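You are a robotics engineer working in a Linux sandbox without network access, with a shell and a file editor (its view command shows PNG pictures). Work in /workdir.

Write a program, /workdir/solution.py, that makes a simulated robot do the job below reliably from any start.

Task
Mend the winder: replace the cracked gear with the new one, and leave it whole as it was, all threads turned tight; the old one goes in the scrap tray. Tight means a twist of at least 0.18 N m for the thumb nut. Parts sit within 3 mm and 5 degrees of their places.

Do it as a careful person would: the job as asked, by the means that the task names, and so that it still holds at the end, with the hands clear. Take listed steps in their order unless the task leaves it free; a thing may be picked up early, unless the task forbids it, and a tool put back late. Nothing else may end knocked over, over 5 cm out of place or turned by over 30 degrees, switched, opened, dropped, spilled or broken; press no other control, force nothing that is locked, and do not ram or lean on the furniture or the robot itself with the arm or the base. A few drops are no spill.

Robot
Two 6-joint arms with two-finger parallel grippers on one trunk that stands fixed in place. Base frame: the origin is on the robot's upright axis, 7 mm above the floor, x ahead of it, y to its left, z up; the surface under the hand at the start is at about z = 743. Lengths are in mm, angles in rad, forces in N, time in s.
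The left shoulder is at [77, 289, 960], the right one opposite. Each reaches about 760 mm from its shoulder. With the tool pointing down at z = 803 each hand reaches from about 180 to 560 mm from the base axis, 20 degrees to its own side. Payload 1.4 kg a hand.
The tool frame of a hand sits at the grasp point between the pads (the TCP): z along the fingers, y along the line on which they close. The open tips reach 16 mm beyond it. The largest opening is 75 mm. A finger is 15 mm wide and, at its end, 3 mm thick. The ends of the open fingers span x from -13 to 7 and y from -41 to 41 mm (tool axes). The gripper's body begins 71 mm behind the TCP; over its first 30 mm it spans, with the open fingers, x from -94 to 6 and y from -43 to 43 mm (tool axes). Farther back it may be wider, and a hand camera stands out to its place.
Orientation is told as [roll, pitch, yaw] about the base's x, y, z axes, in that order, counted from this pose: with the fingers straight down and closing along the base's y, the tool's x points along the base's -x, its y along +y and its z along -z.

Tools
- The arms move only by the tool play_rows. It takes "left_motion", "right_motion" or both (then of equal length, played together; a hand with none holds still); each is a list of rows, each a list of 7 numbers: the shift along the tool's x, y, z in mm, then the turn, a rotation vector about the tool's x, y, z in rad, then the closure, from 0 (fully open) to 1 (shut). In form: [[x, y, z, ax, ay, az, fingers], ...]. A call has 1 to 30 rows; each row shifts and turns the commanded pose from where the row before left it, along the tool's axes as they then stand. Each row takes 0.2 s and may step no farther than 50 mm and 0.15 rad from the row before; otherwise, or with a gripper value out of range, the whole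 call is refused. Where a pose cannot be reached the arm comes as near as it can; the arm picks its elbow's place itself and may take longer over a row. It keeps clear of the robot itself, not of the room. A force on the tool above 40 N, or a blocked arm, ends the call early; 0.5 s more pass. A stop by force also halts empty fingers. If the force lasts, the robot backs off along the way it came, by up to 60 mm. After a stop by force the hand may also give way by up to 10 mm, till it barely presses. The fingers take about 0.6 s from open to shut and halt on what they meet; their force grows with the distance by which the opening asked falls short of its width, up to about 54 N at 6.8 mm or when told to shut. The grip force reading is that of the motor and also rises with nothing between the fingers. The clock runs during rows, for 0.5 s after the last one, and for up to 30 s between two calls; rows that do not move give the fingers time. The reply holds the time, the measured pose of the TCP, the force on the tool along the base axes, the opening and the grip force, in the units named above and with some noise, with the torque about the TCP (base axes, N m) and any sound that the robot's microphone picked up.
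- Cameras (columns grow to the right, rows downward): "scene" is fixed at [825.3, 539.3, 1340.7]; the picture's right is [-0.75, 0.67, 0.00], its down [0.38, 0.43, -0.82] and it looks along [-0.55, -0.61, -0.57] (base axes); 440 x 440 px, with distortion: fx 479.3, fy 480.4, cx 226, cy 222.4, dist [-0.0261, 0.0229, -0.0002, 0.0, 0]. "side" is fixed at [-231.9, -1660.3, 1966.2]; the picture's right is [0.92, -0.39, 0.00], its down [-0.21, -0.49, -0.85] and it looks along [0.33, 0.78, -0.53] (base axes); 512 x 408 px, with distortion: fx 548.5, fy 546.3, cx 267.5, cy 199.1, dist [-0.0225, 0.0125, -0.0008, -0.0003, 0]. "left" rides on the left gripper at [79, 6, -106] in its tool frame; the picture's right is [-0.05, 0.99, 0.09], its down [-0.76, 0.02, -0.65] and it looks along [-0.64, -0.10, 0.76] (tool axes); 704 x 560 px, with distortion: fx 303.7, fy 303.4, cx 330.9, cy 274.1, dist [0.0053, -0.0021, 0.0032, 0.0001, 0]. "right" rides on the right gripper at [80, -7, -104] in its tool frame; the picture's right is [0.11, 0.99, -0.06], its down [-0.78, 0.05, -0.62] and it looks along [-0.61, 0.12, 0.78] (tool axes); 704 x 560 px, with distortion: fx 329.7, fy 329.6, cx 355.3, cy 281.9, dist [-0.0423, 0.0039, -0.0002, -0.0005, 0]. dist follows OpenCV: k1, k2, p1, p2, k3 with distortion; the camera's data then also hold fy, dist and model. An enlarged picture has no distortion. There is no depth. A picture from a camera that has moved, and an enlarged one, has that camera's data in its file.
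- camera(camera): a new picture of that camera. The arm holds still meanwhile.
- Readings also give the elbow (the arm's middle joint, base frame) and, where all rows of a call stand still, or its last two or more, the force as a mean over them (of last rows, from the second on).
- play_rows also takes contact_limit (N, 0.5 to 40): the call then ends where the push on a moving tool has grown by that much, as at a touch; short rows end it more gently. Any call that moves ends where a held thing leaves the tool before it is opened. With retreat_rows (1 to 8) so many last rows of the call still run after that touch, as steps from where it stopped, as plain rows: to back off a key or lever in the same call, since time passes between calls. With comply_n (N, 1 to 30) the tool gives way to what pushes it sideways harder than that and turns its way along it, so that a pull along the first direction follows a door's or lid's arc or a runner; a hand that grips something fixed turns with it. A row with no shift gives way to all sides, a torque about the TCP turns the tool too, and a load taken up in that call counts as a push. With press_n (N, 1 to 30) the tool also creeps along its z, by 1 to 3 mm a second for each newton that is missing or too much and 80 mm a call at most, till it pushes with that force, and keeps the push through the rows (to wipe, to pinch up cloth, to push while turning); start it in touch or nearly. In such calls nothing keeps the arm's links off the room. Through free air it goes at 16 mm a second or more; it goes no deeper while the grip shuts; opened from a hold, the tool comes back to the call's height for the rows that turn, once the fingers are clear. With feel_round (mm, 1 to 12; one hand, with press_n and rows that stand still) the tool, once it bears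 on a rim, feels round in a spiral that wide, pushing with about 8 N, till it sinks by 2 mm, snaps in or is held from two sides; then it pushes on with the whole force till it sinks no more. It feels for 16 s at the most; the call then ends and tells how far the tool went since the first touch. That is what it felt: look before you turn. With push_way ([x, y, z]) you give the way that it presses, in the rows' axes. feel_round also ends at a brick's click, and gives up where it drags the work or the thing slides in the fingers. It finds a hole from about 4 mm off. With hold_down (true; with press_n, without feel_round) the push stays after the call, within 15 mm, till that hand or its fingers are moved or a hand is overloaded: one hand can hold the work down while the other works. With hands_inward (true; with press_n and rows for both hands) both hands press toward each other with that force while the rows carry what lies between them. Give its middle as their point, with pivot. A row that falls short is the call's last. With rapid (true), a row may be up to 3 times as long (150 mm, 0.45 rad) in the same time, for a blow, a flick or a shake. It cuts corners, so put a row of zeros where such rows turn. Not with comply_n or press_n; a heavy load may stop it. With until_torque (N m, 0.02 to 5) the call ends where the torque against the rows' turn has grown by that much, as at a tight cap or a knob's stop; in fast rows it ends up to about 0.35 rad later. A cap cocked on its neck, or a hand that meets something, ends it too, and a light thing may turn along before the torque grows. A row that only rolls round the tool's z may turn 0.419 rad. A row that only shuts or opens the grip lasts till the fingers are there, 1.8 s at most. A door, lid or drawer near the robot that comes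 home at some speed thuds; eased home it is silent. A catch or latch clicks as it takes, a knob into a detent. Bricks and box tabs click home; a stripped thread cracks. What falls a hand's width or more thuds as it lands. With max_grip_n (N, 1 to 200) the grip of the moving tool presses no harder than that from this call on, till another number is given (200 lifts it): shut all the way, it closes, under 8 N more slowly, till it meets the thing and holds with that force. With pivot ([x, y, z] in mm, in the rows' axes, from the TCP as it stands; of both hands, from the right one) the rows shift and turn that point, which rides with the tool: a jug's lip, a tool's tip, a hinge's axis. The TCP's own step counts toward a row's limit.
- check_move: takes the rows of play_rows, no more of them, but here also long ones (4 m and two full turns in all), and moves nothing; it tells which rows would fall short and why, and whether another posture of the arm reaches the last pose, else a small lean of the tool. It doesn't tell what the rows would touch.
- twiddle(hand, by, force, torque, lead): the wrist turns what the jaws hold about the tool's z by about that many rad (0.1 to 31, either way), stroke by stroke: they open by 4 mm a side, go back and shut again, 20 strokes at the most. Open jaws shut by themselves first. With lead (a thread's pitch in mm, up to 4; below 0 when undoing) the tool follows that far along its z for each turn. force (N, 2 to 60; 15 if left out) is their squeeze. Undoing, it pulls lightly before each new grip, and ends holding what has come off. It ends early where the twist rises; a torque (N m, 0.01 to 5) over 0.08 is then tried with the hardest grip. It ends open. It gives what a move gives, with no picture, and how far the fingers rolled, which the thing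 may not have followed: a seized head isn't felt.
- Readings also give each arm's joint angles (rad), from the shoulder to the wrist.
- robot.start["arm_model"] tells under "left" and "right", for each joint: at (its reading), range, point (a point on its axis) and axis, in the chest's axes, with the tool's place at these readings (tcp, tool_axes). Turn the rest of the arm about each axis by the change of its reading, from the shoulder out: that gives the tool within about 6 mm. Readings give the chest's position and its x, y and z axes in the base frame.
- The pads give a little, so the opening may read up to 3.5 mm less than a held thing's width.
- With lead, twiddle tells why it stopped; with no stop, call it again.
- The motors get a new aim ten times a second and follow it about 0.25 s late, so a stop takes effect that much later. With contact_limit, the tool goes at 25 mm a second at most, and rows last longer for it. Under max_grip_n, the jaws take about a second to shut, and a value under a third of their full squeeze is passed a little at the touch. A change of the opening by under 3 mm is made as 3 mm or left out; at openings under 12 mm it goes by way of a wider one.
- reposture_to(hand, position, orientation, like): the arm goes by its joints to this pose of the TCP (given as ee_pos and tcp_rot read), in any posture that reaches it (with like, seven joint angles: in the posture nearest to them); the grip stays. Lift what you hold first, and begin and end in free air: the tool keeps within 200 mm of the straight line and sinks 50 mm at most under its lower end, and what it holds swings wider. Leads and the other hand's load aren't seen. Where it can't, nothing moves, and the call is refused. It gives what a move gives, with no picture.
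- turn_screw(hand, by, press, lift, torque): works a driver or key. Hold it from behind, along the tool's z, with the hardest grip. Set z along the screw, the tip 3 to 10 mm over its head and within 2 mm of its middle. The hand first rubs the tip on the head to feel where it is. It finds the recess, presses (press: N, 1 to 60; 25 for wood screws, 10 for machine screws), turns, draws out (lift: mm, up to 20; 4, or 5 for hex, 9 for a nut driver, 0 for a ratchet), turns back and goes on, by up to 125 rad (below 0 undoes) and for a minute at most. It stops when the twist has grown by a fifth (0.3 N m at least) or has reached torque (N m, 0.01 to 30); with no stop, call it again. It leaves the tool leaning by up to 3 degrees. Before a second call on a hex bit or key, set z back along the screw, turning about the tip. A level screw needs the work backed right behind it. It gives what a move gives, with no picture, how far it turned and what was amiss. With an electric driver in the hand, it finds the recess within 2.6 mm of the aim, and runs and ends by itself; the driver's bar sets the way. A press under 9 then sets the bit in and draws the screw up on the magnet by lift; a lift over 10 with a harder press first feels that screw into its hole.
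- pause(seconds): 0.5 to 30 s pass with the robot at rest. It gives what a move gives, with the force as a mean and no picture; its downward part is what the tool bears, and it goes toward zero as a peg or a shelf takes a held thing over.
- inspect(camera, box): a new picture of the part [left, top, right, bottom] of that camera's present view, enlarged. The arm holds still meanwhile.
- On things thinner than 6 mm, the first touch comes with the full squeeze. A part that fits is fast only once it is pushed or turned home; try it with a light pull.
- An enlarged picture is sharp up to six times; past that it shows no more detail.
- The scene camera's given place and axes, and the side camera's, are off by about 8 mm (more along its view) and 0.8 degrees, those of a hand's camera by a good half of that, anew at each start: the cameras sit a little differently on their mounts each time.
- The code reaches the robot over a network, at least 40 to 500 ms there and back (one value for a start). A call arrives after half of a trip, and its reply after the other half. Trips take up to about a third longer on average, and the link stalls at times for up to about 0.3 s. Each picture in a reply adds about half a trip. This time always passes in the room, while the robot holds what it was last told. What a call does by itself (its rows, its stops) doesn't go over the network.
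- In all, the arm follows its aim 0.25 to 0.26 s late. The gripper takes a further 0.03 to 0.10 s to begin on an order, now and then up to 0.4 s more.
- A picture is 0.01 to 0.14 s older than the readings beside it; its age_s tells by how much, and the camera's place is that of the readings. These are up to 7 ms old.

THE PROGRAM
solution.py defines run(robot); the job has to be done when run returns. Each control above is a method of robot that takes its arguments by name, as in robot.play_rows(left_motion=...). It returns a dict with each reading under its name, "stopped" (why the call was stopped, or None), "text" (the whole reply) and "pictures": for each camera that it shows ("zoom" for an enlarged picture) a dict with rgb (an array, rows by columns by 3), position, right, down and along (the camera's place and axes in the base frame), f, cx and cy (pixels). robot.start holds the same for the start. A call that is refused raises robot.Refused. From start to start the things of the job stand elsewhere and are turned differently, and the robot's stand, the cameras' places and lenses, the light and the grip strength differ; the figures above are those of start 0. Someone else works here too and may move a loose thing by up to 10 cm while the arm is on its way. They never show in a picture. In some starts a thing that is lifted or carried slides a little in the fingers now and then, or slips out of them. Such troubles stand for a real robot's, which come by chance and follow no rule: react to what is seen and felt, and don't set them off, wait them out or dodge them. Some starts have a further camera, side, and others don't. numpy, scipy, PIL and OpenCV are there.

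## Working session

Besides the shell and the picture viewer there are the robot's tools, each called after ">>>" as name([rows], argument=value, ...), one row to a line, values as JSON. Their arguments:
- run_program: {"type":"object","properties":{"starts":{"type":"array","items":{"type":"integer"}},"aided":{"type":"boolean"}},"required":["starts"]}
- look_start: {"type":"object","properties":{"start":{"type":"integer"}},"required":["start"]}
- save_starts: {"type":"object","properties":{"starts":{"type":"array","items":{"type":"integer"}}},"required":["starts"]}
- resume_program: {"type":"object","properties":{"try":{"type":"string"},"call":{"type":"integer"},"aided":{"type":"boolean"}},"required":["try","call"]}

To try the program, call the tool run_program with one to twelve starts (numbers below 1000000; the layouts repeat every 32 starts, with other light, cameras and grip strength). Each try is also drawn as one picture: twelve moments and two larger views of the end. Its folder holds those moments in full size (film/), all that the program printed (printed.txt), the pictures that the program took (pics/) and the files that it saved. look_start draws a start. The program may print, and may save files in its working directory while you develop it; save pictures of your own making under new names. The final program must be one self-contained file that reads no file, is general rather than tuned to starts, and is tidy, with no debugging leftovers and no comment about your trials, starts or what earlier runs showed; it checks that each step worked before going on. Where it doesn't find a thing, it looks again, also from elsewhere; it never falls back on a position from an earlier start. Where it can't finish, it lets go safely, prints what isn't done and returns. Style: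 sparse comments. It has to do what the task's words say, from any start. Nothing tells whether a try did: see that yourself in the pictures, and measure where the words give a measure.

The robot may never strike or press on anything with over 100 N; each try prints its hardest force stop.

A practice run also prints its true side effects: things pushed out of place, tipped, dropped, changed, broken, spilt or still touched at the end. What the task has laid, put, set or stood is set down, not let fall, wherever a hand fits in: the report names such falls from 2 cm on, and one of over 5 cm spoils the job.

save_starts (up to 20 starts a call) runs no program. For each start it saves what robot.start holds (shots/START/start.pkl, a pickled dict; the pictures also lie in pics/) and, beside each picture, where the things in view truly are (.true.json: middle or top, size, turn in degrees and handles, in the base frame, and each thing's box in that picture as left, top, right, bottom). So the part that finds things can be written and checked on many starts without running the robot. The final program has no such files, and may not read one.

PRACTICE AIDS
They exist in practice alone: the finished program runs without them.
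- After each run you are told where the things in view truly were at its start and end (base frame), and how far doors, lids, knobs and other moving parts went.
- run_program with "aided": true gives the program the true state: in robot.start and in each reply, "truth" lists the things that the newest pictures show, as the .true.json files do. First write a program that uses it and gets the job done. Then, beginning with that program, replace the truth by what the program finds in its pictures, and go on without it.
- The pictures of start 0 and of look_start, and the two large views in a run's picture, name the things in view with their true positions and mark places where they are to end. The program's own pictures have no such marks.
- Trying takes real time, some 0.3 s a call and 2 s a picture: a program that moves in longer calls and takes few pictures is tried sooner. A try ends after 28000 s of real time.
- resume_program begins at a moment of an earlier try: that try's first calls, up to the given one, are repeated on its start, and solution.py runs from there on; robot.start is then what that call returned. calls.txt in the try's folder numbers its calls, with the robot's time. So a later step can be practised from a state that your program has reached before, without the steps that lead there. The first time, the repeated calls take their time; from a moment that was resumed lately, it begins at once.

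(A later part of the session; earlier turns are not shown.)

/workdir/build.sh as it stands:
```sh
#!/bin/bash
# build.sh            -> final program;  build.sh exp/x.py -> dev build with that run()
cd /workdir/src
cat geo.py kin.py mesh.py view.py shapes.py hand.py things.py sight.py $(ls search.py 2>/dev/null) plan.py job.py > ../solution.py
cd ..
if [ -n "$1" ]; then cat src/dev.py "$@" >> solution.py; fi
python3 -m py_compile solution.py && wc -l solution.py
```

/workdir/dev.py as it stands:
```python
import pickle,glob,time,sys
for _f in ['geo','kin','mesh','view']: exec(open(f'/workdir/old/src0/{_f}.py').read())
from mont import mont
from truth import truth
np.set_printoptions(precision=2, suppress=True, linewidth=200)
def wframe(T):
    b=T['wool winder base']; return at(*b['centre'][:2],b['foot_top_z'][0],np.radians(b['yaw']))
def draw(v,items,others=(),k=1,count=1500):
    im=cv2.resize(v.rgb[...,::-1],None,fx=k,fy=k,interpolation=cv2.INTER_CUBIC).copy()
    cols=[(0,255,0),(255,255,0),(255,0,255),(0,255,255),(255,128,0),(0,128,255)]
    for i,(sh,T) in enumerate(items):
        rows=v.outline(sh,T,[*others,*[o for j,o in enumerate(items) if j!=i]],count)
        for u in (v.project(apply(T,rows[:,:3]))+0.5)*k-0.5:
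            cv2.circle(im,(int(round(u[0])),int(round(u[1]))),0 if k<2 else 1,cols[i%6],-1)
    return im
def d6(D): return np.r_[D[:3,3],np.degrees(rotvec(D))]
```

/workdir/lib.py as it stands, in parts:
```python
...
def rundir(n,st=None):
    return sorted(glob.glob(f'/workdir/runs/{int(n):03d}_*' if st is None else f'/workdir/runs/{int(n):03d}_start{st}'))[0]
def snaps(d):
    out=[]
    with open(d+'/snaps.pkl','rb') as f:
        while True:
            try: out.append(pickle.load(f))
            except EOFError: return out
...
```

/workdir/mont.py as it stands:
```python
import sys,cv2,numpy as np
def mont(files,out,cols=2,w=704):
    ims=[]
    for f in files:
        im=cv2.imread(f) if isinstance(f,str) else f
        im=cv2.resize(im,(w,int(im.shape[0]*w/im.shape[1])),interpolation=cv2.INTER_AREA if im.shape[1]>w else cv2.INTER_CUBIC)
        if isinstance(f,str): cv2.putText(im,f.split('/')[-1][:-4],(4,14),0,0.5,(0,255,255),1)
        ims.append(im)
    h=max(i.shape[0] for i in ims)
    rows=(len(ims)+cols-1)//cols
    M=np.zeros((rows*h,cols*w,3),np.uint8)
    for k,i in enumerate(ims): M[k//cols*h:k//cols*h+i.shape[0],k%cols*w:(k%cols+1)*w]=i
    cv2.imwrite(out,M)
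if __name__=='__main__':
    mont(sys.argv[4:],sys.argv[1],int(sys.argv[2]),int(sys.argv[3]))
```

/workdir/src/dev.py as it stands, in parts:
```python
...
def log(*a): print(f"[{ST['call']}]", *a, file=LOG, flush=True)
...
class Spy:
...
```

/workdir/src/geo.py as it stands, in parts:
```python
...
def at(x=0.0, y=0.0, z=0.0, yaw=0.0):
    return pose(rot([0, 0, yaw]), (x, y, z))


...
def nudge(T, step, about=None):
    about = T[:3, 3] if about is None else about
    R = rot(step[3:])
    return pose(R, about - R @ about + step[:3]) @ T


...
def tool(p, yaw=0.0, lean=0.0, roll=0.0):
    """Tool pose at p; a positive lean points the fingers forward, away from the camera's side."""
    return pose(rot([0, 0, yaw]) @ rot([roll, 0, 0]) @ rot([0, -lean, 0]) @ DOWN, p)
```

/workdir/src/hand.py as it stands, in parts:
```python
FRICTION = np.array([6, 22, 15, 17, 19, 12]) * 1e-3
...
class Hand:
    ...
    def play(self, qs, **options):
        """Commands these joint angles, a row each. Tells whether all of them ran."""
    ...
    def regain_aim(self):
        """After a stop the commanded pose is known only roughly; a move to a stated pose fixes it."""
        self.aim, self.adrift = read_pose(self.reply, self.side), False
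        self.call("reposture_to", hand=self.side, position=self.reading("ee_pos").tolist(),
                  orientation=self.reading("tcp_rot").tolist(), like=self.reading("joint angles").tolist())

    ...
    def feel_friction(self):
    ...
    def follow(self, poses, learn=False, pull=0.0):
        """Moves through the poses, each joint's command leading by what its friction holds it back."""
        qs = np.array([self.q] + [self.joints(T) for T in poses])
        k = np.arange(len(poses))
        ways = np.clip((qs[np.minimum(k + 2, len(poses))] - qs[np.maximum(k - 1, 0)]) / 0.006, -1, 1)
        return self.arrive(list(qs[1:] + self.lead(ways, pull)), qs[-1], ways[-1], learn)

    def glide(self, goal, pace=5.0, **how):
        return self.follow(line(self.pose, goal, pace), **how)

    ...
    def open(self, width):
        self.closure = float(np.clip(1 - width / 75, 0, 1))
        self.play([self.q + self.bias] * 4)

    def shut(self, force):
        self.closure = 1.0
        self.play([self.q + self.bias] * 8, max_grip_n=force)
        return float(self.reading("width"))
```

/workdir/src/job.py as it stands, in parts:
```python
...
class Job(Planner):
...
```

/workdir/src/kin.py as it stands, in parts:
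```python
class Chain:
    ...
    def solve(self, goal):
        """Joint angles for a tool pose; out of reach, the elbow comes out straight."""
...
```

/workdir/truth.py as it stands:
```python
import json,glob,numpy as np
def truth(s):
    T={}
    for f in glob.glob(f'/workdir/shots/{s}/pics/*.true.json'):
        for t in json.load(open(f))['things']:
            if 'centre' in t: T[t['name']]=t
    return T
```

View /tmp/m.png

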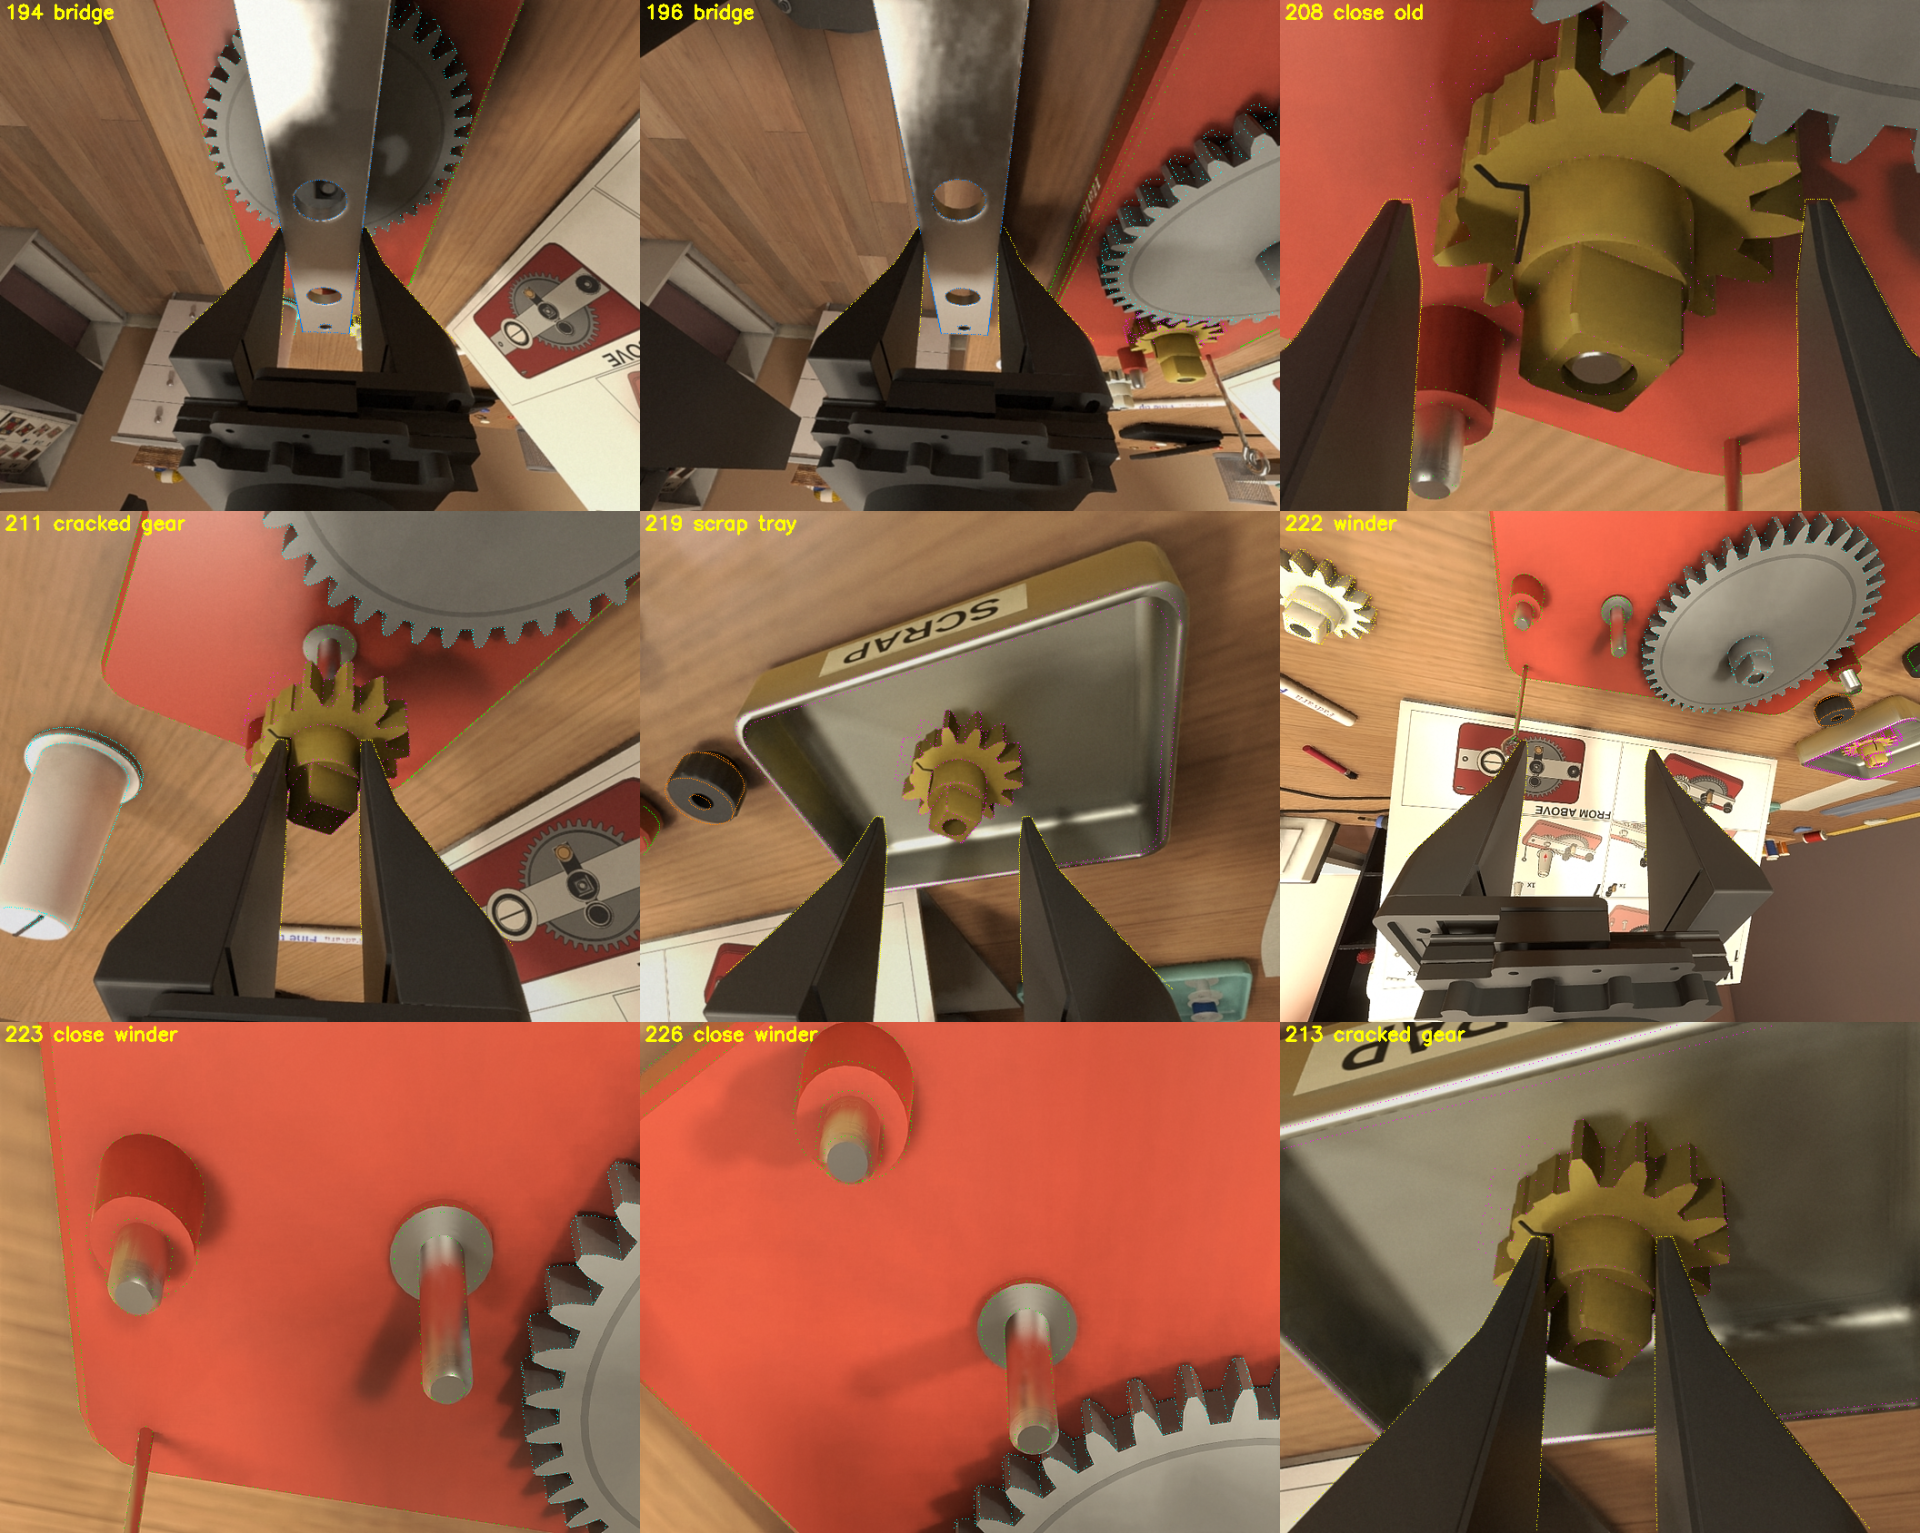

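```bash
cd /workdir
./py -c "
from lib import *
for s in snaps(rundir(10)): print(s['call'],s['q'])
"; grep 'arrive None\|settle' runs/010_start0/log.txt | cut -c1-200
cat > exp/e9.py <<'EOF'
def run(robot):
    job = Job(Spy(robot)); out = []
    for h, sg in zip(job.hands, (1, -1)):
        h.play([h.chain.solve(tool((290, 370 * sg, 950), .3 * sg, .15))])
    for h, sg in zip(job.hands, (1, -1)):
        for r, lean in ((330, .15), (430, .3), (520, .45), (590, .6)):
            P = lambda z: h.chain.solve(tool((60 + r * np.cos(.25), 300 * sg + sg * r * np.sin(.25), 850 + z), .25 * sg, lean))
            h.play([P(50)] * 2)
            for pace in (4, 4, 12):
                for zs in (np.arange(48, -1, -pace), np.arange(0, 49, pace)):
                    qs = [P(z) for z in zs]
                    h.play(qs); a = qs[-1] - h.q; q0 = h.q
                    h.play([h.q] * 2); b = h.q - q0
                    log(h.side, r, pace, 'dn' if zs[0] else 'up', (a[1:4] * 1e3).round(), 'back', (b[1:4] * 1e3).round(), 'travel', ((qs[-1] - qs[0])[1:4] * 1e3).round(), h.q[1:4])
        h.play([h.chain.solve(tool((290, 370 * sg, 950), .3 * sg, .15))])
EOF
./build.sh exp/e9.py
```

```text
180 [-0.33 -0.98  1.68 -1.   -0.16 -0.41]
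185 [-0.33 -1.02  1.66 -0.95 -0.17 -0.43]
187 [-0.7  -0.78  1.08 -0.58 -0.2  -0.59]
189 [-0.7  -0.74  1.12 -0.65 -0.2  -0.58]
191 [-0.7  -0.73  1.11 -0.65 -0.2  -0.59]
194 [-0.69 -0.76  1.06 -0.54 -0.21 -0.59]
196 [-0.94 -0.88  1.52 -0.92 -0.14 -0.36]
201 [-0.94 -0.89  1.48 -0.88 -0.14 -0.36]
203 [-0.77 -0.6   0.75 -0.48 -0.03 -0.  ]
205 [-0.77 -0.56  0.8  -0.56 -0.03  0.01]
207 [-0.77 -0.56  0.8  -0.56 -0.03  0.01]
208 [-0.77 -0.56  0.8  -0.56 -0.03  0.01]
211 [-0.77 -0.6   0.72 -0.43 -0.03  0.01]
213 [-0.06 -1.01  1.72 -1.   -0.07 -0.11]
218 [-0.07 -1.05  1.66 -0.89 -0.08 -0.12]
219 [-0.07 -1.05  1.66 -0.89 -0.08 -0.12]
222 [ 0.53 -1.    1.37 -0.82 -0.09 -0.18]
223 [ 0.53 -1.    1.37 -0.82 -0.09 -0.18]
225 [ 0.54 -0.87  1.06 -0.37  0.1   0.59]
226 [ 0.54 -0.87  1.06 -0.37  0.1   0.59]
[181]   settle left [ 1.   1.  -4.2 -0.1 -0.4  0.2] fr [ 8. 28. 17. 17. 17. 15.] b [ -2.   4. -17.   6.   6.   2.] F [0.3 0.1 2.3]
[184]    arrive None [-0.   1.   0.7 -1.   0.   0. ] [ 2. -0. 11. -7. -2. -0.] [-1.   0.2  0.5]
[186]    arrive None [-1.   1.  -1.   1.  -0.6 -1. ] [ 3. 12. -5.  5. -1. -5.] [ 1.3 -0.7  0.9]
[188]    arrive None [ 1  1  1 -1  1  1] [ 4. 11. -6.  0. -1. -6.] [ 0.3 -0.3  0.1]
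[188]   settle left [ 1.5  1.4 -3.5  0.2  0.2 -0.1] fr [ 9. 32. 15. 17. 17. 13.] b [ -0.   8. -19.   6.   6.  -0.] F [ 0.3 -0.3  0.1]
[190]    arrive None [ 1  1  1 -1  1  1] [ 2. -0.  3. -0. -0.  1.] [ 2.3 -0.6  0.5]
[190]   settle left [-0.2  1.3 -0.7  0.1  0.1  0.2] fr [10. 32. 16. 17. 17. 13.] b [  0.   7. -18.   6.   6.  -0.] F [ 2.3 -0.6  0.5]
[197]   settle left [ 1.3  0.3 -4.4 -0.4 -0.3  0.2] fr [10. 32. 16. 17. 17. 13.] b [  0.   7. -18.   6.   6.  -0.] F [ 0.1 -0.1  2.2]
[200]    arrive None [-0.   1.   0.6 -1.   0.   0. ] [ 1. -0.  3.  5. -1.  1.] [-0.9  0.5 -0.5]
[202]    arrive None [ 1.  1. -1.  1.  1.  1.] [ -1.  13. -20.  14.  -2.   2.] [-1.2  1.1 -0.9]
[204]    arrive None [ 1  1  1 -1  1  1] [-3. 12. -9. -0.  3.  2.] [ 3.1 -2.   0.6]
[204]   settle left [-0.1 -1.3 -3.5  0.2  0.   0. ] fr [ 9. 36. 13. 17. 18. 14.] b [ -1.  12. -21.   6.   7.   1.] F [ 3.1 -2.   0.6]
[206]    arrive None [ 1  1  1 -1  1  1] [ 1.  5. -9.  6. -2. -2.] [ 5.4 -4.1  0.7]
[206]   settle left [ 0.3 -0.2 -0.4  0.   0.1 -0.1] fr [ 9. 38.  9. 15. 17. 13.] b [ -1.  14. -24.   8.   6.   0.] F [ 5.4 -4.1  0.7]
[214]   settle left [-3.6  2.3 -4.8  0.6  0.1  0.2] fr [ 9. 38.  9. 15. 17. 13.] b [ -1.  14. -24.   8.   6.   0.] F [-0.5 -0.3  6. ]
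[217]    arrive None [-0.   1.   0.9 -1.   0.   0. ] [ -1. -19.   7.  -6.   1.   1.] [ 0.9 -1.4 -1.9]
[220]    arrive None [ 1.  -1.   1.   1.   0.9  1. ] [-11.   5.  25.  -6.   2.   9.] [1.5 0.6 2.4]
[221]    arrive None [ 1.   1.  -1.  -1.  -0.3 -1. ] [-3.  0.  7.  1. -6.  3.] [ 0.9  0.  -0.1]
[224]    arrive None [ 0.1  1.  -1.   1.   1.   1. ] [ 3.  5. 15. -9.  0.  7.] [-3.8 -2.5  0. ]
1121 solution.py
```

>>> run_program(starts=[0], aided=true)

```text
start 0: the program ran to its end; ended at 202 s after 108 calls; force stops 0; side effects: none; picture: runs/011_start0/film.png
truly, at the start (base frame, mm): wool winder base middle [425.0, -14.0, 788.0], turned -75.0 degrees; large gear middle [418.0, 13.0, 779.0], turned -75.0 degrees; new gear middle [520.0, -218.0, 759.0], turned -104.0 degrees; gear bridge middle [425.0, -14.0, 780.0], turned -75.0 degrees; crank middle [418.0, 12.0, 805.0], turned -75.0 degrees; winding cone middle [439.0, -67.0, 829.0], turned -75.0 degrees; thumb nut middle [399.0, 85.0, 794.0], turned -75.0 degrees; cracked gear middle [442.0, -66.0, 779.0], turned -75.0 degrees; scrap tray top [442.0, 270.0, 747.0], turned -85.0 degrees; scrap tray middle [442.0, 270.0, 757.0], turned -85.0 degrees; leaflet middle [659.0, 37.0, 876.0], turned -79.0 degrees; pen cap middle [578.0, -317.0, 750.0], turned -46.0 degrees; felt pen middle [622.0, -275.0, 749.0], turned -46.0 degrees; thread take-up lever middle [749.0, 173.0, 1015.0], slid to 0.0 (shut 0.0, open 34.0)
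truly, at the end (base frame, mm): wool winder base middle [425.0, -14.0, 788.0], turned -75.0 degrees; large gear middle [418.0, 13.0, 779.0], turned -75.0 degrees; new gear middle [520.0, -218.0, 759.0], turned -104.0 degrees; gear bridge middle [425.0, -14.0, 780.0], turned -75.0 degrees; crank middle [418.0, 12.0, 805.0], turned -75.0 degrees; winding cone middle [439.0, -67.0, 829.0], turned -75.0 degrees; thumb nut middle [399.0, 85.0, 794.0], turned -75.0 degrees; cracked gear middle [442.0, -66.0, 779.0], turned -75.0 degrees; scrap tray top [442.0, 270.0, 747.0], turned -85.0 degrees; scrap tray middle [442.0, 270.0, 757.0], turned -85.0 degrees; pen cap middle [578.0, -317.0, 750.0], turned -46.0 degrees; fabric swatch middle [576.0, 452.0, 743.0], its own corners [[486.0, 479.0, 743.0], [509.0, 393.0, 743.0], [664.0, 428.0, 743.0], [641.0, 513.0, 743.0]], 100% lying open; fabric swatch middle [550.0, 579.0, 744.0], its own corners [[465.0, 619.0, 744.0], [475.0, 531.0, 745.0], [633.0, 541.0, 744.0], [624.0, 628.0, 744.0]], 100% lying open; felt pen middle [622.0, -275.0, 749.0], turned -46.0 degrees; bobbin tray middle [690.0, 344.0, 749.0], turned -79.0 degrees
truly, parts that move: thread take-up lever slides from 0 (shut) to 34 (open) mm: 0 at the start, 0 to 0 on the way, 0 at the end; sewing pedal turns from 0 (shut) to 12 (open) degrees: -0 at the start, -0 to -0 on the way, -0 at the end
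```

```bash
cd /workdir; cat $(ls -d runs/* | tail -1)/log.txt | cut -c1-220
```

```text
[5] left 330 4 dn [ 17.  16. -22.] back [-1.  1. -3.] travel [  67.  114. -181.] [-1.23  1.66 -0.6 ]
[7] left 330 4 up [-28. -24.  24.] back [ 2.  1. -0.] travel [ -67. -114.  181.] [-1.25  1.59 -0.46]
[9] left 330 4 dn [ 17.  16. -22.] back [-2.  2. -5.] travel [  67.  114. -181.] [-1.23  1.67 -0.6 ]
[11] left 330 4 up [-28. -24.  24.] back [1. 1. 1.] travel [ -67. -114.  181.] [-1.25  1.59 -0.46]
[13] left 330 12 dn [ 21.   8. -25.] back [-1. -1. -8.] travel [  67.  114. -181.] [-1.24  1.67 -0.6 ]
[15] left 330 12 up [-28. -19.  27.] back [1. 2. 7.] travel [ -67. -114.  181.] [-1.25  1.59 -0.45]
[18] left 430 4 dn [ 26.  13. -24.] back [-1. -1. -1.] travel [  51.  118. -169.] [-1.02  1.33 -0.63]
[20] left 430 4 up [-21. -20.  24.] back [ 3. -3.  6.] travel [ -51. -118.  169.] [-1.02  1.25 -0.51]
[22] left 430 4 dn [ 25.   6. -17.] back [-1. -1. -2.] travel [  51.  118. -169.] [-1.02  1.34 -0.64]
[24] left 430 4 up [-23. -19.  21.] back [ 2. -1.  3.] travel [ -51. -118.  169.] [-1.02  1.25 -0.51]
[26] left 430 12 dn [ 26.  10. -26.] back [-0. -2. -7.] travel [  51.  118. -169.] [-1.02  1.34 -0.64]
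[28] left 430 12 up [-22. -31.  27.] back [ 2. -1.  5.] travel [ -51. -118.  169.] [-1.02  1.26 -0.51]
[31] left 520 4 dn [ 25.  23. -30.] back [-1.  2. -4.] travel [  33.  134. -168.] [-0.8   0.98 -0.66]
[33] left 520 4 up [ -4. -33.  28.] back [ 2. -6.  4.] travel [ -33. -134.  168.] [-0.8   0.89 -0.54]
[35] left 520 4 dn [ 25.  13. -20.] back [-0. -3.  1.] travel [  33.  134. -168.] [-0.79  0.99 -0.66]
[37] left 520 4 up [ -4. -30.  27.] back [ 3. -3.  6.] travel [ -33. -134.  168.] [-0.8   0.89 -0.54]
[39] left 520 12 dn [ 25.  10. -19.] back [-1. -1. -3.] travel [  33.  134. -168.] [-0.8   0.99 -0.67]
[41] left 520 12 up [ -6. -26.  37.] back [ 1. -0. 12.] travel [ -33. -134.  168.] [-0.8   0.89 -0.54]
[44] left 590 4 dn [ 32.  11. -20.] back [-2.  3. -3.] travel [  12.  169. -181.] [-0.62  0.7  -0.71]
[46] left 590 4 up [ 23. -28.  28.] back [-2.  4.  0.] travel [ -12. -169.  181.] [-0.62  0.57 -0.57]
[48] left 590 4 dn [ 30.   9. -21.] back [-4.  4. -5.] travel [  12.  169. -181.] [-0.62  0.71 -0.71]
[50] left 590 4 up [ 26. -24.  29.] back [ 0. -3.  5.] travel [ -12. -169.  181.] [-0.62  0.56 -0.57]
[52] left 590 12 dn [ 31.   3. -30.] back [ -1.  -0. -12.] travel [  12.  169. -181.] [-0.61  0.71 -0.71]
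[54] left 590 12 up [ 25. -30.  37.] back [-1. -4. 15.] travel [ -12. -169.  181.] [-0.62  0.57 -0.57]
[58] right 330 4 dn [ 17.  17. -21.] back [-2.  1. -3.] travel [  67.  114. -181.] [-1.23  1.66 -0.6 ]
[60] right 330 4 up [-31. -23.  22.] back [ 2. -1.  2.] travel [ -67. -114.  181.] [-1.25  1.59 -0.45]
[62] right 330 4 dn [ 20.  21. -23.] back [-1.  1. -3.] travel [  67.  114. -181.] [-1.23  1.66 -0.59]
[64] right 330 4 up [-27. -27.  21.] back [2. 0. 2.] travel [ -67. -114.  181.] [-1.25  1.59 -0.45]
[66] right 330 12 dn [ 18.  18. -34.] back [ -1.   2. -10.] travel [  67.  114. -181.] [-1.23  1.66 -0.59]
[68] right 330 12 up [-32. -15.  23.] back [ 2. -1. 12.] travel [ -67. -114.  181.] [-1.25  1.58 -0.45]
[71] right 430 4 dn [ 28.  14. -25.] back [-1. -1. -3.] travel [  51.  118. -169.] [-1.02  1.33 -0.64]
[73] right 430 4 up [-22. -18.  15.] back [1. 1. 2.] travel [ -51. -118.  169.] [-1.02  1.25 -0.5 ]
[75] right 430 4 dn [ 29.  18. -23.] back [-0. -2. -0.] travel [  51.  118. -169.] [-1.02  1.33 -0.63]
[77] right 430 4 up [-23. -15.  16.] back [-1.  3.  2.] travel [ -51. -118.  169.] [-1.02  1.25 -0.5 ]
[79] right 430 12 dn [ 23.  21. -32.] back [ 1. -2. -8.] travel [  51.  118. -169.] [-1.01  1.32 -0.63]
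[81] right 430 12 up [-27. -30.  33.] back [ 2. -1. 10.] travel [ -51. -118.  169.] [-1.01  1.26 -0.51]
[84] right 520 4 dn [ 29.  20. -26.] back [-1. -2. -3.] travel [  33.  134. -168.] [-0.8   0.98 -0.66]
[86] right 520 4 up [ -3. -29.  25.] back [-0.  1.  3.] travel [ -33. -134.  168.] [-0.8   0.9  -0.54]
[88] right 520 4 dn [ 29.  10. -18.] back [-2.  1. -4.] travel [  33.  134. -168.] [-0.8   0.99 -0.67]
[90] right 520 4 up [ -3. -18.  18.] back [ 0. -1.  5.] travel [ -33. -134.  168.] [-0.8   0.88 -0.53]
[92] right 520 12 dn [ 28.  27. -38.] back [-2.  1. -8.] travel [  33.  134. -168.] [-0.8   0.98 -0.65]
[94] right 520 12 up [ -4. -36.  34.] back [-1.  3.  7.] travel [ -33. -134.  168.] [-0.8   0.91 -0.54]
[97] right 590 4 dn [ 37.  10. -19.] back [-1.  2. -4.] travel [  12.  169. -181.] [-0.62  0.7  -0.71]
[99] right 590 4 up [ 23. -21.  20.] back [-2. -9.  9.] travel [ -12. -169.  181.] [-0.62  0.55 -0.56]
[101] right 590 4 dn [ 34.  14. -19.] back [-1. -0. -2.] travel [  12.  169. -181.] [-0.62  0.7  -0.71]
[103] right 590 4 up [ 22. -19.  20.] back [-2.  3.  5.] travel [ -12. -169.  181.] [-0.62  0.56 -0.56]
[105] right 590 12 dn [ 30.  22. -36.] back [ 1. -5. -6.] travel [  12.  169. -181.] [-0.61  0.68 -0.7 ]
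[107] right 590 12 up [ 18. -22.  32.] back [  2. -11.  21.] travel [ -12. -169.  181.] [-0.61  0.55 -0.56]
```

```bash
cd /workdir && cat > exp/e10.py <<'EOF'
def run(robot):
    job = Job(Spy(robot)); h = job.hands[1]
    job.hands[0].play([job.hands[0].chain.solve(tool((290, 370, 950), .3, .15))])
    G = tool((480, -380, 870), -.2, .3); q0 = h.chain.solve(G)
    def probe(tag):
        h.play([q0] * 2); h.q = q0; h.friction = FRICTION.copy()
        job.robot.check_move(right_motion=[[-400, 0, 0, 0, 0, 0, h.closure]])
        h.feel_friction(); log(tag, (h.bias * 1e3).round(), (h.friction * 1e3).round()); h.bias *= 0
    job.robot.check_move(right_motion=[[0, 0, 0, 0, 0, 0, 0]])
    probe('first'); probe('again')
    for k in range(8):
        for s in (1, -1): h.follow([nudge(G, np.r_[0, 0, 0, 0, 0, s * a], G[:3, 3] + (6, 0, 0)) for a in np.linspace(-.7, .8, 14 + s)])
    probe('strokes')
    for k in range(8): h.shut(30); h.open(52)
    probe('grips')
    for k in range(15):
        for s in (1, -1): h.glide(at(z=6 * s) @ G)
    probe('updown')
    h.regain_aim(); probe('regained')
EOF
./build.sh exp/e10.py
```

```text
1125 solution.py
```

>>> run_program(starts=[0], aided=true)

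```text
start 0: the program ran to its end; ended at 255 s after 107 calls; force stops 0; side effects: none; picture: runs/012_start0/film.png
truly, at the start (base frame, mm): wool winder base middle [425.0, -14.0, 788.0], turned -75.0 degrees; large gear middle [418.0, 13.0, 779.0], turned -75.0 degrees; new gear middle [520.0, -218.0, 759.0], turned -104.0 degrees; gear bridge middle [425.0, -14.0, 780.0], turned -75.0 degrees; crank middle [418.0, 12.0, 805.0], turned -75.0 degrees; winding cone middle [439.0, -67.0, 829.0], turned -75.0 degrees; thumb nut middle [399.0, 85.0, 794.0], turned -75.0 degrees; cracked gear middle [442.0, -66.0, 779.0], turned -75.0 degrees; scrap tray top [442.0, 270.0, 747.0], turned -85.0 degrees; scrap tray middle [442.0, 270.0, 757.0], turned -85.0 degrees; leaflet middle [659.0, 37.0, 876.0], turned -79.0 degrees; pen cap middle [578.0, -317.0, 750.0], turned -46.0 degrees; felt pen middle [622.0, -275.0, 749.0], turned -46.0 degrees; thread take-up lever middle [749.0, 173.0, 1015.0], slid to 0.0 (shut 0.0, open 34.0)
truly, at the end (base frame, mm): wool winder base middle [425.0, -14.0, 788.0], turned -75.0 degrees; large gear middle [418.0, 13.0, 779.0], turned -75.0 degrees; new gear middle [520.0, -218.0, 759.0], turned -104.0 degrees; gear bridge middle [425.0, -14.0, 780.0], turned -75.0 degrees; crank middle [418.0, 12.0, 805.0], turned -75.0 degrees; winding cone middle [439.0, -67.0, 829.0], turned -75.0 degrees; thumb nut middle [399.0, 85.0, 794.0], turned -75.0 degrees; cracked gear middle [442.0, -66.0, 779.0], turned -75.0 degrees; scrap tray top [442.0, 270.0, 747.0], turned -85.0 degrees; pen cap middle [578.0, -317.0, 750.0], turned -46.0 degrees; felt pen middle [622.0, -275.0, 749.0], turned -46.0 degrees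; scrap tray middle [442.0, 270.0, 757.0], turned -85.0 degrees; sewing pedal middle [775.0, -444.0, 780.0], turned to -0.0 degrees (shut 0.0, open 12.0); foot control middle [776.0, -444.0, 756.0], turned -79.0 degrees; fabric swatch middle [576.0, 452.0, 743.0], its own corners [[486.0, 479.0, 743.0], [509.0, 393.0, 743.0], [664.0, 428.0, 743.0], [641.0, 513.0, 743.0]], 100% lying open; lint brush middle [795.0, -277.0, 747.0], turned 21.0 degrees
truly, parts that move: thread take-up lever slides from 0 (shut) to 34 (open) mm: 0 at the start, 0 to 0 on the way, 0 at the end; sewing pedal turns from 0 (shut) to 12 (open) degrees: -0 at the start, -0 to -0 on the way, -0 at the end
```

```bash
cd /workdir; grep -v arrive $(ls -d runs/* | tail -1)/log.txt | cut -c1-400
```

```text
[2]    TEXT check_move ['every row is in reach']
[4]    TEXT check_move ["right hand would fall short: row 1 (row 1: the arm can't take that pose from this posture; short by 292.0 mm and 0.0 rad; no clear posture reaches the last pose from here)"]
[9] first [ 1. -5. -4. -1.  1. -1.] [ 6. 29. 18. 16. 20. 11.]
[11]    TEXT check_move ["right hand would fall short: row 1 (row 1: the arm can't take that pose from this posture; short by 292.0 mm and 0.0 rad; no clear posture reaches the last pose from here)"]
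[16] again [  3.   0. -10.   5.  -0.   1.] [ 6. 28. 20. 18. 21. 13.]
[34]    TEXT check_move ["right hand would fall short: row 1 (row 1: the arm can't take that pose from this posture; short by 292.0 mm and 0.0 rad; no clear posture reaches the last pose from here)"]
[39] strokes [  0. -13.  -3.  10.   1.   0.] [ 6. 28. 21. 20. 21. 12.]
[57]    TEXT check_move ["right hand would fall short: row 1 (row 1: the arm can't take that pose from this posture; short by 292.0 mm and 0.0 rad; no clear posture reaches the last pose from here)"]
[62] grips [ 3. -9. -7. 12. -1. -1.] [ 6. 31. 18. 16. 21. 12.]
[94]    TEXT check_move ["right hand would fall short: row 1 (row 1: the arm can't take that pose from this posture; short by 291.0 mm and 0.0 rad; no clear posture reaches the last pose from here)"]
[99] updown [  4.  -6. -19.  23.  -3.  -4.] [ 6. 30. 19. 15. 21. 11.]
[102]    TEXT check_move ["right hand would fall short: row 1 (row 1: the arm can't take that pose from this posture; short by 293.0 mm and 0.0 rad; no clear posture reaches the last pose from here)"]
[107] regained [ 1. -2. -7.  4. -1. -1.] [ 6. 29. 18. 17. 19. 12.]
```

```bash
cd /workdir && cat > exp/e10.py <<'EOF'
import re
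def run(robot):
    job = Job(Spy(robot)); h = job.hands[1]
    job.hands[0].play([job.hands[0].chain.solve(tool((290, 370, 950), .3, .15))])
    G = tool((480, -380, 870), -.2, .3); q0 = h.chain.solve(G)
    def probe(tag, feel=False):
        h.play([q0] * 2); h.q = q0; h.friction = FRICTION.copy(); out = []
        for d in ((900, 0, 0), (0, -1500, 0), (0, 0, -1500)):
            t = robot.check_move(right_motion=[[*map(float, G[:3, :3].T @ d), 0, 0, 0, h.closure]])['text']
            out.append(re.findall(r'short by ([\d.]+)', t))
        if feel: h.feel_friction()
        log(tag, out, (h.bias * 1e3).round(), (h.friction * 1e3).round()); h.bias *= 0
    probe('first', 1); probe('again')
    h.play([h.chain.solve(at(z=.04 * k) @ G) for k in range(120)]); probe('tiny up')
    for k in range(8):
        for s in (1, -1): h.follow([nudge(G, np.r_[0, 0, 0, 0, 0, s * a], G[:3, 3] + (6, 0, 0)) for a in np.linspace(-.7, .8, 14 + s)])
        if k % 4 == 3: probe('strokes', k == 7)
    for k in range(15):
        for s in (1, -1): h.glide(at(z=6 * s) @ G)
    probe('updown', 1)
    for k in range(15): h.play([q0])
    probe('still')
    h.regain_aim(); probe('regained', 1)
    h.regain_aim(); probe('regained')
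    h.regain_aim(); probe('regained')
EOF
./build.sh exp/e10.py
```

```text
1131 solution.py
```

>>> run_program(starts=[0], aided=true)

```text
start 0: the program ran to its end; ended at 238 s after 129 calls; force stops 0; side effects: none; picture: runs/013_start0/film.png
truly, at the start (base frame, mm): wool winder base middle [425.0, -14.0, 788.0], turned -75.0 degrees; large gear middle [418.0, 13.0, 779.0], turned -75.0 degrees; new gear middle [520.0, -218.0, 759.0], turned -104.0 degrees; gear bridge middle [425.0, -14.0, 780.0], turned -75.0 degrees; crank middle [418.0, 12.0, 805.0], turned -75.0 degrees; winding cone middle [439.0, -67.0, 829.0], turned -75.0 degrees; thumb nut middle [399.0, 85.0, 794.0], turned -75.0 degrees; cracked gear middle [442.0, -66.0, 779.0], turned -75.0 degrees; scrap tray top [442.0, 270.0, 747.0], turned -85.0 degrees; scrap tray middle [442.0, 270.0, 757.0], turned -85.0 degrees; leaflet middle [659.0, 37.0, 876.0], turned -79.0 degrees; pen cap middle [578.0, -317.0, 750.0], turned -46.0 degrees; felt pen middle [622.0, -275.0, 749.0], turned -46.0 degrees; thread take-up lever middle [749.0, 173.0, 1015.0], slid to 0.0 (shut 0.0, open 34.0)
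truly, at the end (base frame, mm): wool winder base middle [425.0, -14.0, 788.0], turned -75.0 degrees; large gear middle [418.0, 13.0, 779.0], turned -75.0 degrees; new gear middle [520.0, -218.0, 759.0], turned -104.0 degrees; gear bridge middle [425.0, -14.0, 780.0], turned -75.0 degrees; crank middle [418.0, 12.0, 805.0], turned -75.0 degrees; winding cone middle [439.0, -67.0, 829.0], turned -75.0 degrees; thumb nut middle [399.0, 85.0, 794.0], turned -75.0 degrees; cracked gear middle [442.0, -66.0, 779.0], turned -75.0 degrees; scrap tray top [442.0, 270.0, 747.0], turned -85.0 degrees; pen cap middle [578.0, -317.0, 750.0], turned -46.0 degrees; felt pen middle [622.0, -275.0, 749.0], turned -46.0 degrees; scrap tray middle [442.0, 270.0, 757.0], turned -85.0 degrees; sewing pedal middle [775.0, -444.0, 780.0], turned to -0.0 degrees (shut 0.0, open 12.0); foot control middle [776.0, -444.0, 756.0], turned -79.0 degrees; lint brush middle [795.0, -277.0, 747.0], turned 21.0 degrees; fabric swatch middle [576.0, 452.0, 743.0], its own corners [[486.0, 479.0, 743.0], [509.0, 393.0, 743.0], [664.0, 428.0, 743.0], [641.0, 513.0, 743.0]], 100% lying open
truly, parts that move: thread take-up lever slides from 0 (shut) to 34 (open) mm: 0 at the start, 0 to 0 on the way, 0 at the end; sewing pedal turns from 0 (shut) to 12 (open) degrees: -0 at the start, -0 to -0 on the way, -0 at the end
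```

```bash
cd /workdir; grep -v arrive $(ls -d runs/* | tail -1)/log.txt | cut -c1-400
```

```text
[7] first [['786.0'], ['1235.0'], ['1017.0']] [ 2. -3. -8.  2. -2. -1.] [ 7. 29. 21. 19. 20. 14.]
[8] again [['784.0'], ['1237.0'], ['1017.0']] [ 0. -0. -0.  0. -0. -0.] [ 6. 22. 15. 17. 19. 12.]
[13] tiny up [['783.0'], ['1235.0'], ['1023.0']] [ 0. -0. -0.  0. -0. -0.] [ 6. 22. 15. 17. 19. 12.]
[22] strokes [['784.0'], ['1237.0'], ['1023.0']] [ 0. -0. -0.  0. -0. -0.] [ 6. 22. 15. 17. 19. 12.]
[36] strokes [['787.0'], ['1239.0'], ['1025.0']] [ -1. -21.  -3.  14.   2.  -1.] [ 6. 27. 21. 19. 20. 13.]
[72] updown [['787.0'], ['1239.0'], ['1026.0']] [  2. -20.  -1.  13.  -1.  -0.] [ 6. 27. 24. 23. 22. 14.]
[88] still [['787.0'], ['1238.0'], ['1025.0']] [ 0. -0. -0.  0. -0. -0.] [ 6. 22. 15. 17. 19. 12.]
[95] regained [['786.0'], ['1239.0'], ['1017.0']] [ 0. -2. -6.  1.  1. -1.] [ 5. 30. 17. 17. 21. 13.]
[97] regained [['787.0'], ['1238.0'], ['1017.0']] [ 0. -0. -0.  0.  0. -0.] [ 6. 22. 15. 17. 19. 12.]
[99] regained [['785.0'], ['1239.0'], ['1017.0']] [ 0. -0. -0.  0.  0. -0.] [ 6. 22. 15. 17. 19. 12.]
```

```bash
cd /workdir && cat > exp/e10.py <<'EOF'
import re
def run(robot):
    job = Job(Spy(robot)); h = job.hands[1]
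    job.hands[0].play([job.hands[0].chain.solve(tool((290, 370, 950), .3, .15))])
    G = tool((400, -380, 890), -.2, 0); q0 = h.chain.solve(G)
    h.play([q0] * 2)
    def probe(tag):
        out = []
        for d in ((900, 0, 0), (0, -1500, 0), (0, 0, -1500)):
            t = robot.check_move(right_motion=[[*map(float, G[:3, :3].T @ d), 0, 0, 0, h.closure]])['text']
            out.append(re.findall(r'short by ([\d.]+)', t))
        log(tag, out, r['right_ee_pos'], r['right_tcp_rot'])
    r = h.reply; probe('first')
    for k, v in ((2, .04), (2, .14), (2, .3), (2, .44), (2, 1.04), (2, 1.4), (5, .0004), (5, .0014), (5, .004), (5, .0044)):
        for i in range(4):
            row = [0.0] * 7; row[k] = v; back = [0.0] * 7; back[k] = -25 * v
            r = robot.play_rows(right_motion=[row] * 25 + [back])
        probe((k, v))
EOF
./build.sh exp/e10.py
```

```text
1124 solution.py
```

>>> run_program(starts=[0], aided=true)

```text
start 0: the program ran to its end; ended at 244 s after 75 calls; force stops 0; side effects: none; picture: runs/014_start0/film.png
truly, at the start (base frame, mm): wool winder base middle [425.0, -14.0, 788.0], turned -75.0 degrees; large gear middle [418.0, 13.0, 779.0], turned -75.0 degrees; new gear middle [520.0, -218.0, 759.0], turned -104.0 degrees; gear bridge middle [425.0, -14.0, 780.0], turned -75.0 degrees; crank middle [418.0, 12.0, 805.0], turned -75.0 degrees; winding cone middle [439.0, -67.0, 829.0], turned -75.0 degrees; thumb nut middle [399.0, 85.0, 794.0], turned -75.0 degrees; cracked gear middle [442.0, -66.0, 779.0], turned -75.0 degrees; scrap tray top [442.0, 270.0, 747.0], turned -85.0 degrees; scrap tray middle [442.0, 270.0, 757.0], turned -85.0 degrees; leaflet middle [659.0, 37.0, 876.0], turned -79.0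 degrees; pen cap middle [578.0, -317.0, 750.0], turned -46.0 degrees; felt pen middle [622.0, -275.0, 749.0], turned -46.0 degrees; thread take-up lever middle [749.0, 173.0, 1015.0], slid to 0.0 (shut 0.0, open 34.0)
truly, at the end (base frame, mm): wool winder base middle [425.0, -14.0, 788.0], turned -75.0 degrees; large gear middle [418.0, 13.0, 779.0], turned -75.0 degrees; new gear middle [520.0, -218.0, 759.0], turned -104.0 degrees; gear bridge middle [425.0, -14.0, 780.0], turned -75.0 degrees; crank middle [418.0, 12.0, 805.0], turned -75.0 degrees; winding cone middle [439.0, -67.0, 829.0], turned -75.0 degrees; thumb nut middle [399.0, 85.0, 794.0], turned -75.0 degrees; cracked gear middle [442.0, -66.0, 779.0], turned -75.0 degrees; scrap tray top [442.0, 270.0, 747.0], turned -85.0 degrees; pen cap middle [578.0, -317.0, 750.0], turned -46.0 degrees; scrap tray middle [442.0, 270.0, 757.0], turned -85.0 degrees; felt pen middle [622.0, -275.0, 749.0], turned -46.0 degrees; fabric swatch middle [576.0, 452.0, 743.0], its own corners [[486.0, 479.0, 743.0], [509.0, 393.0, 743.0], [664.0, 428.0, 743.0], [641.0, 513.0, 743.0]], 100% lying open; fabric swatch middle [550.0, 579.0, 744.0], its own corners [[465.0, 619.0, 744.0], [475.0, 531.0, 745.0], [633.0, 541.0, 744.0], [624.0, 628.0, 744.0]], 100% lying open; sewing pedal middle [775.0, -444.0, 780.0], turned to -0.0 degrees (shut 0.0, open 12.0); foot control middle [776.0, -444.0, 756.0], turned -79.0 degrees
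truly, parts that move: thread take-up lever slides from 0 (shut) to 34 (open) mm: 0 at the start, 0 to 0 on the way, 0 at the end; sewing pedal turns from 0 (shut) to 12 (open) degrees: -0 at the start, -0 to -0 on the way, -0 at the end
```

```bash
cd /workdir; grep -v arrive $(ls -d runs/* | tail -1)/log.txt | cut -c1-400
```

```text
[2] first [['788.0'], ['1257.0'], ['996.0']] [390.9, -379.0, 890.3] [-0.002, 0.016, -0.213]
[2] (2, 0.04) [['791.0'], ['1260.0'], ['992.0']] [397.2, -380.1, 895.0] [-0.002, -0.005, -0.209]
[2] (2, 0.14) [['793.0'], ['1261.0'], ['988.0']] [398.3, -380.8, 897.1] [-0.002, -0.009, -0.209]
[2] (2, 0.3) [['793.0'], ['1261.0'], ['988.0']] [398.4, -380.8, 897.5] [-0.002, -0.009, -0.209]
[2] (2, 0.44) [['795.0'], ['1266.0'], ['984.0']] [397.4, -380.3, 899.5] [-0.002, -0.002, -0.208]
[2] (2, 1.04) [['796.0'], ['1270.0'], ['980.0']] [399.0, -380.8, 899.0] [-0.002, -0.004, -0.21]
[2] (2, 1.4) [['796.0'], ['1270.0'], ['980.0']] [400.5, -381.0, 897.2] [-0.002, -0.003, -0.208]
[2] (5, 0.0004) [['796.0'], ['1270.0'], ['980.0']] [397.9, -380.3, 899.9] [-0.002, 0.01, -0.208]
[2] (5, 0.0014) [['796.0'], ['1270.0'], ['980.0']] [398.0, -380.1, 900.0] [-0.001, 0.011, -0.211]
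[2] (5, 0.004) [['796.0'], ['1270.0'], ['980.0']] [398.2, -379.7, 900.1] [-0.002, 0.01, -0.222]
[2] (5, 0.0044) [['796.0'], ['1270.0'], ['980.0']] [398.3, -379.8, 900.0] [-0.002, 0.011, -0.218]
```

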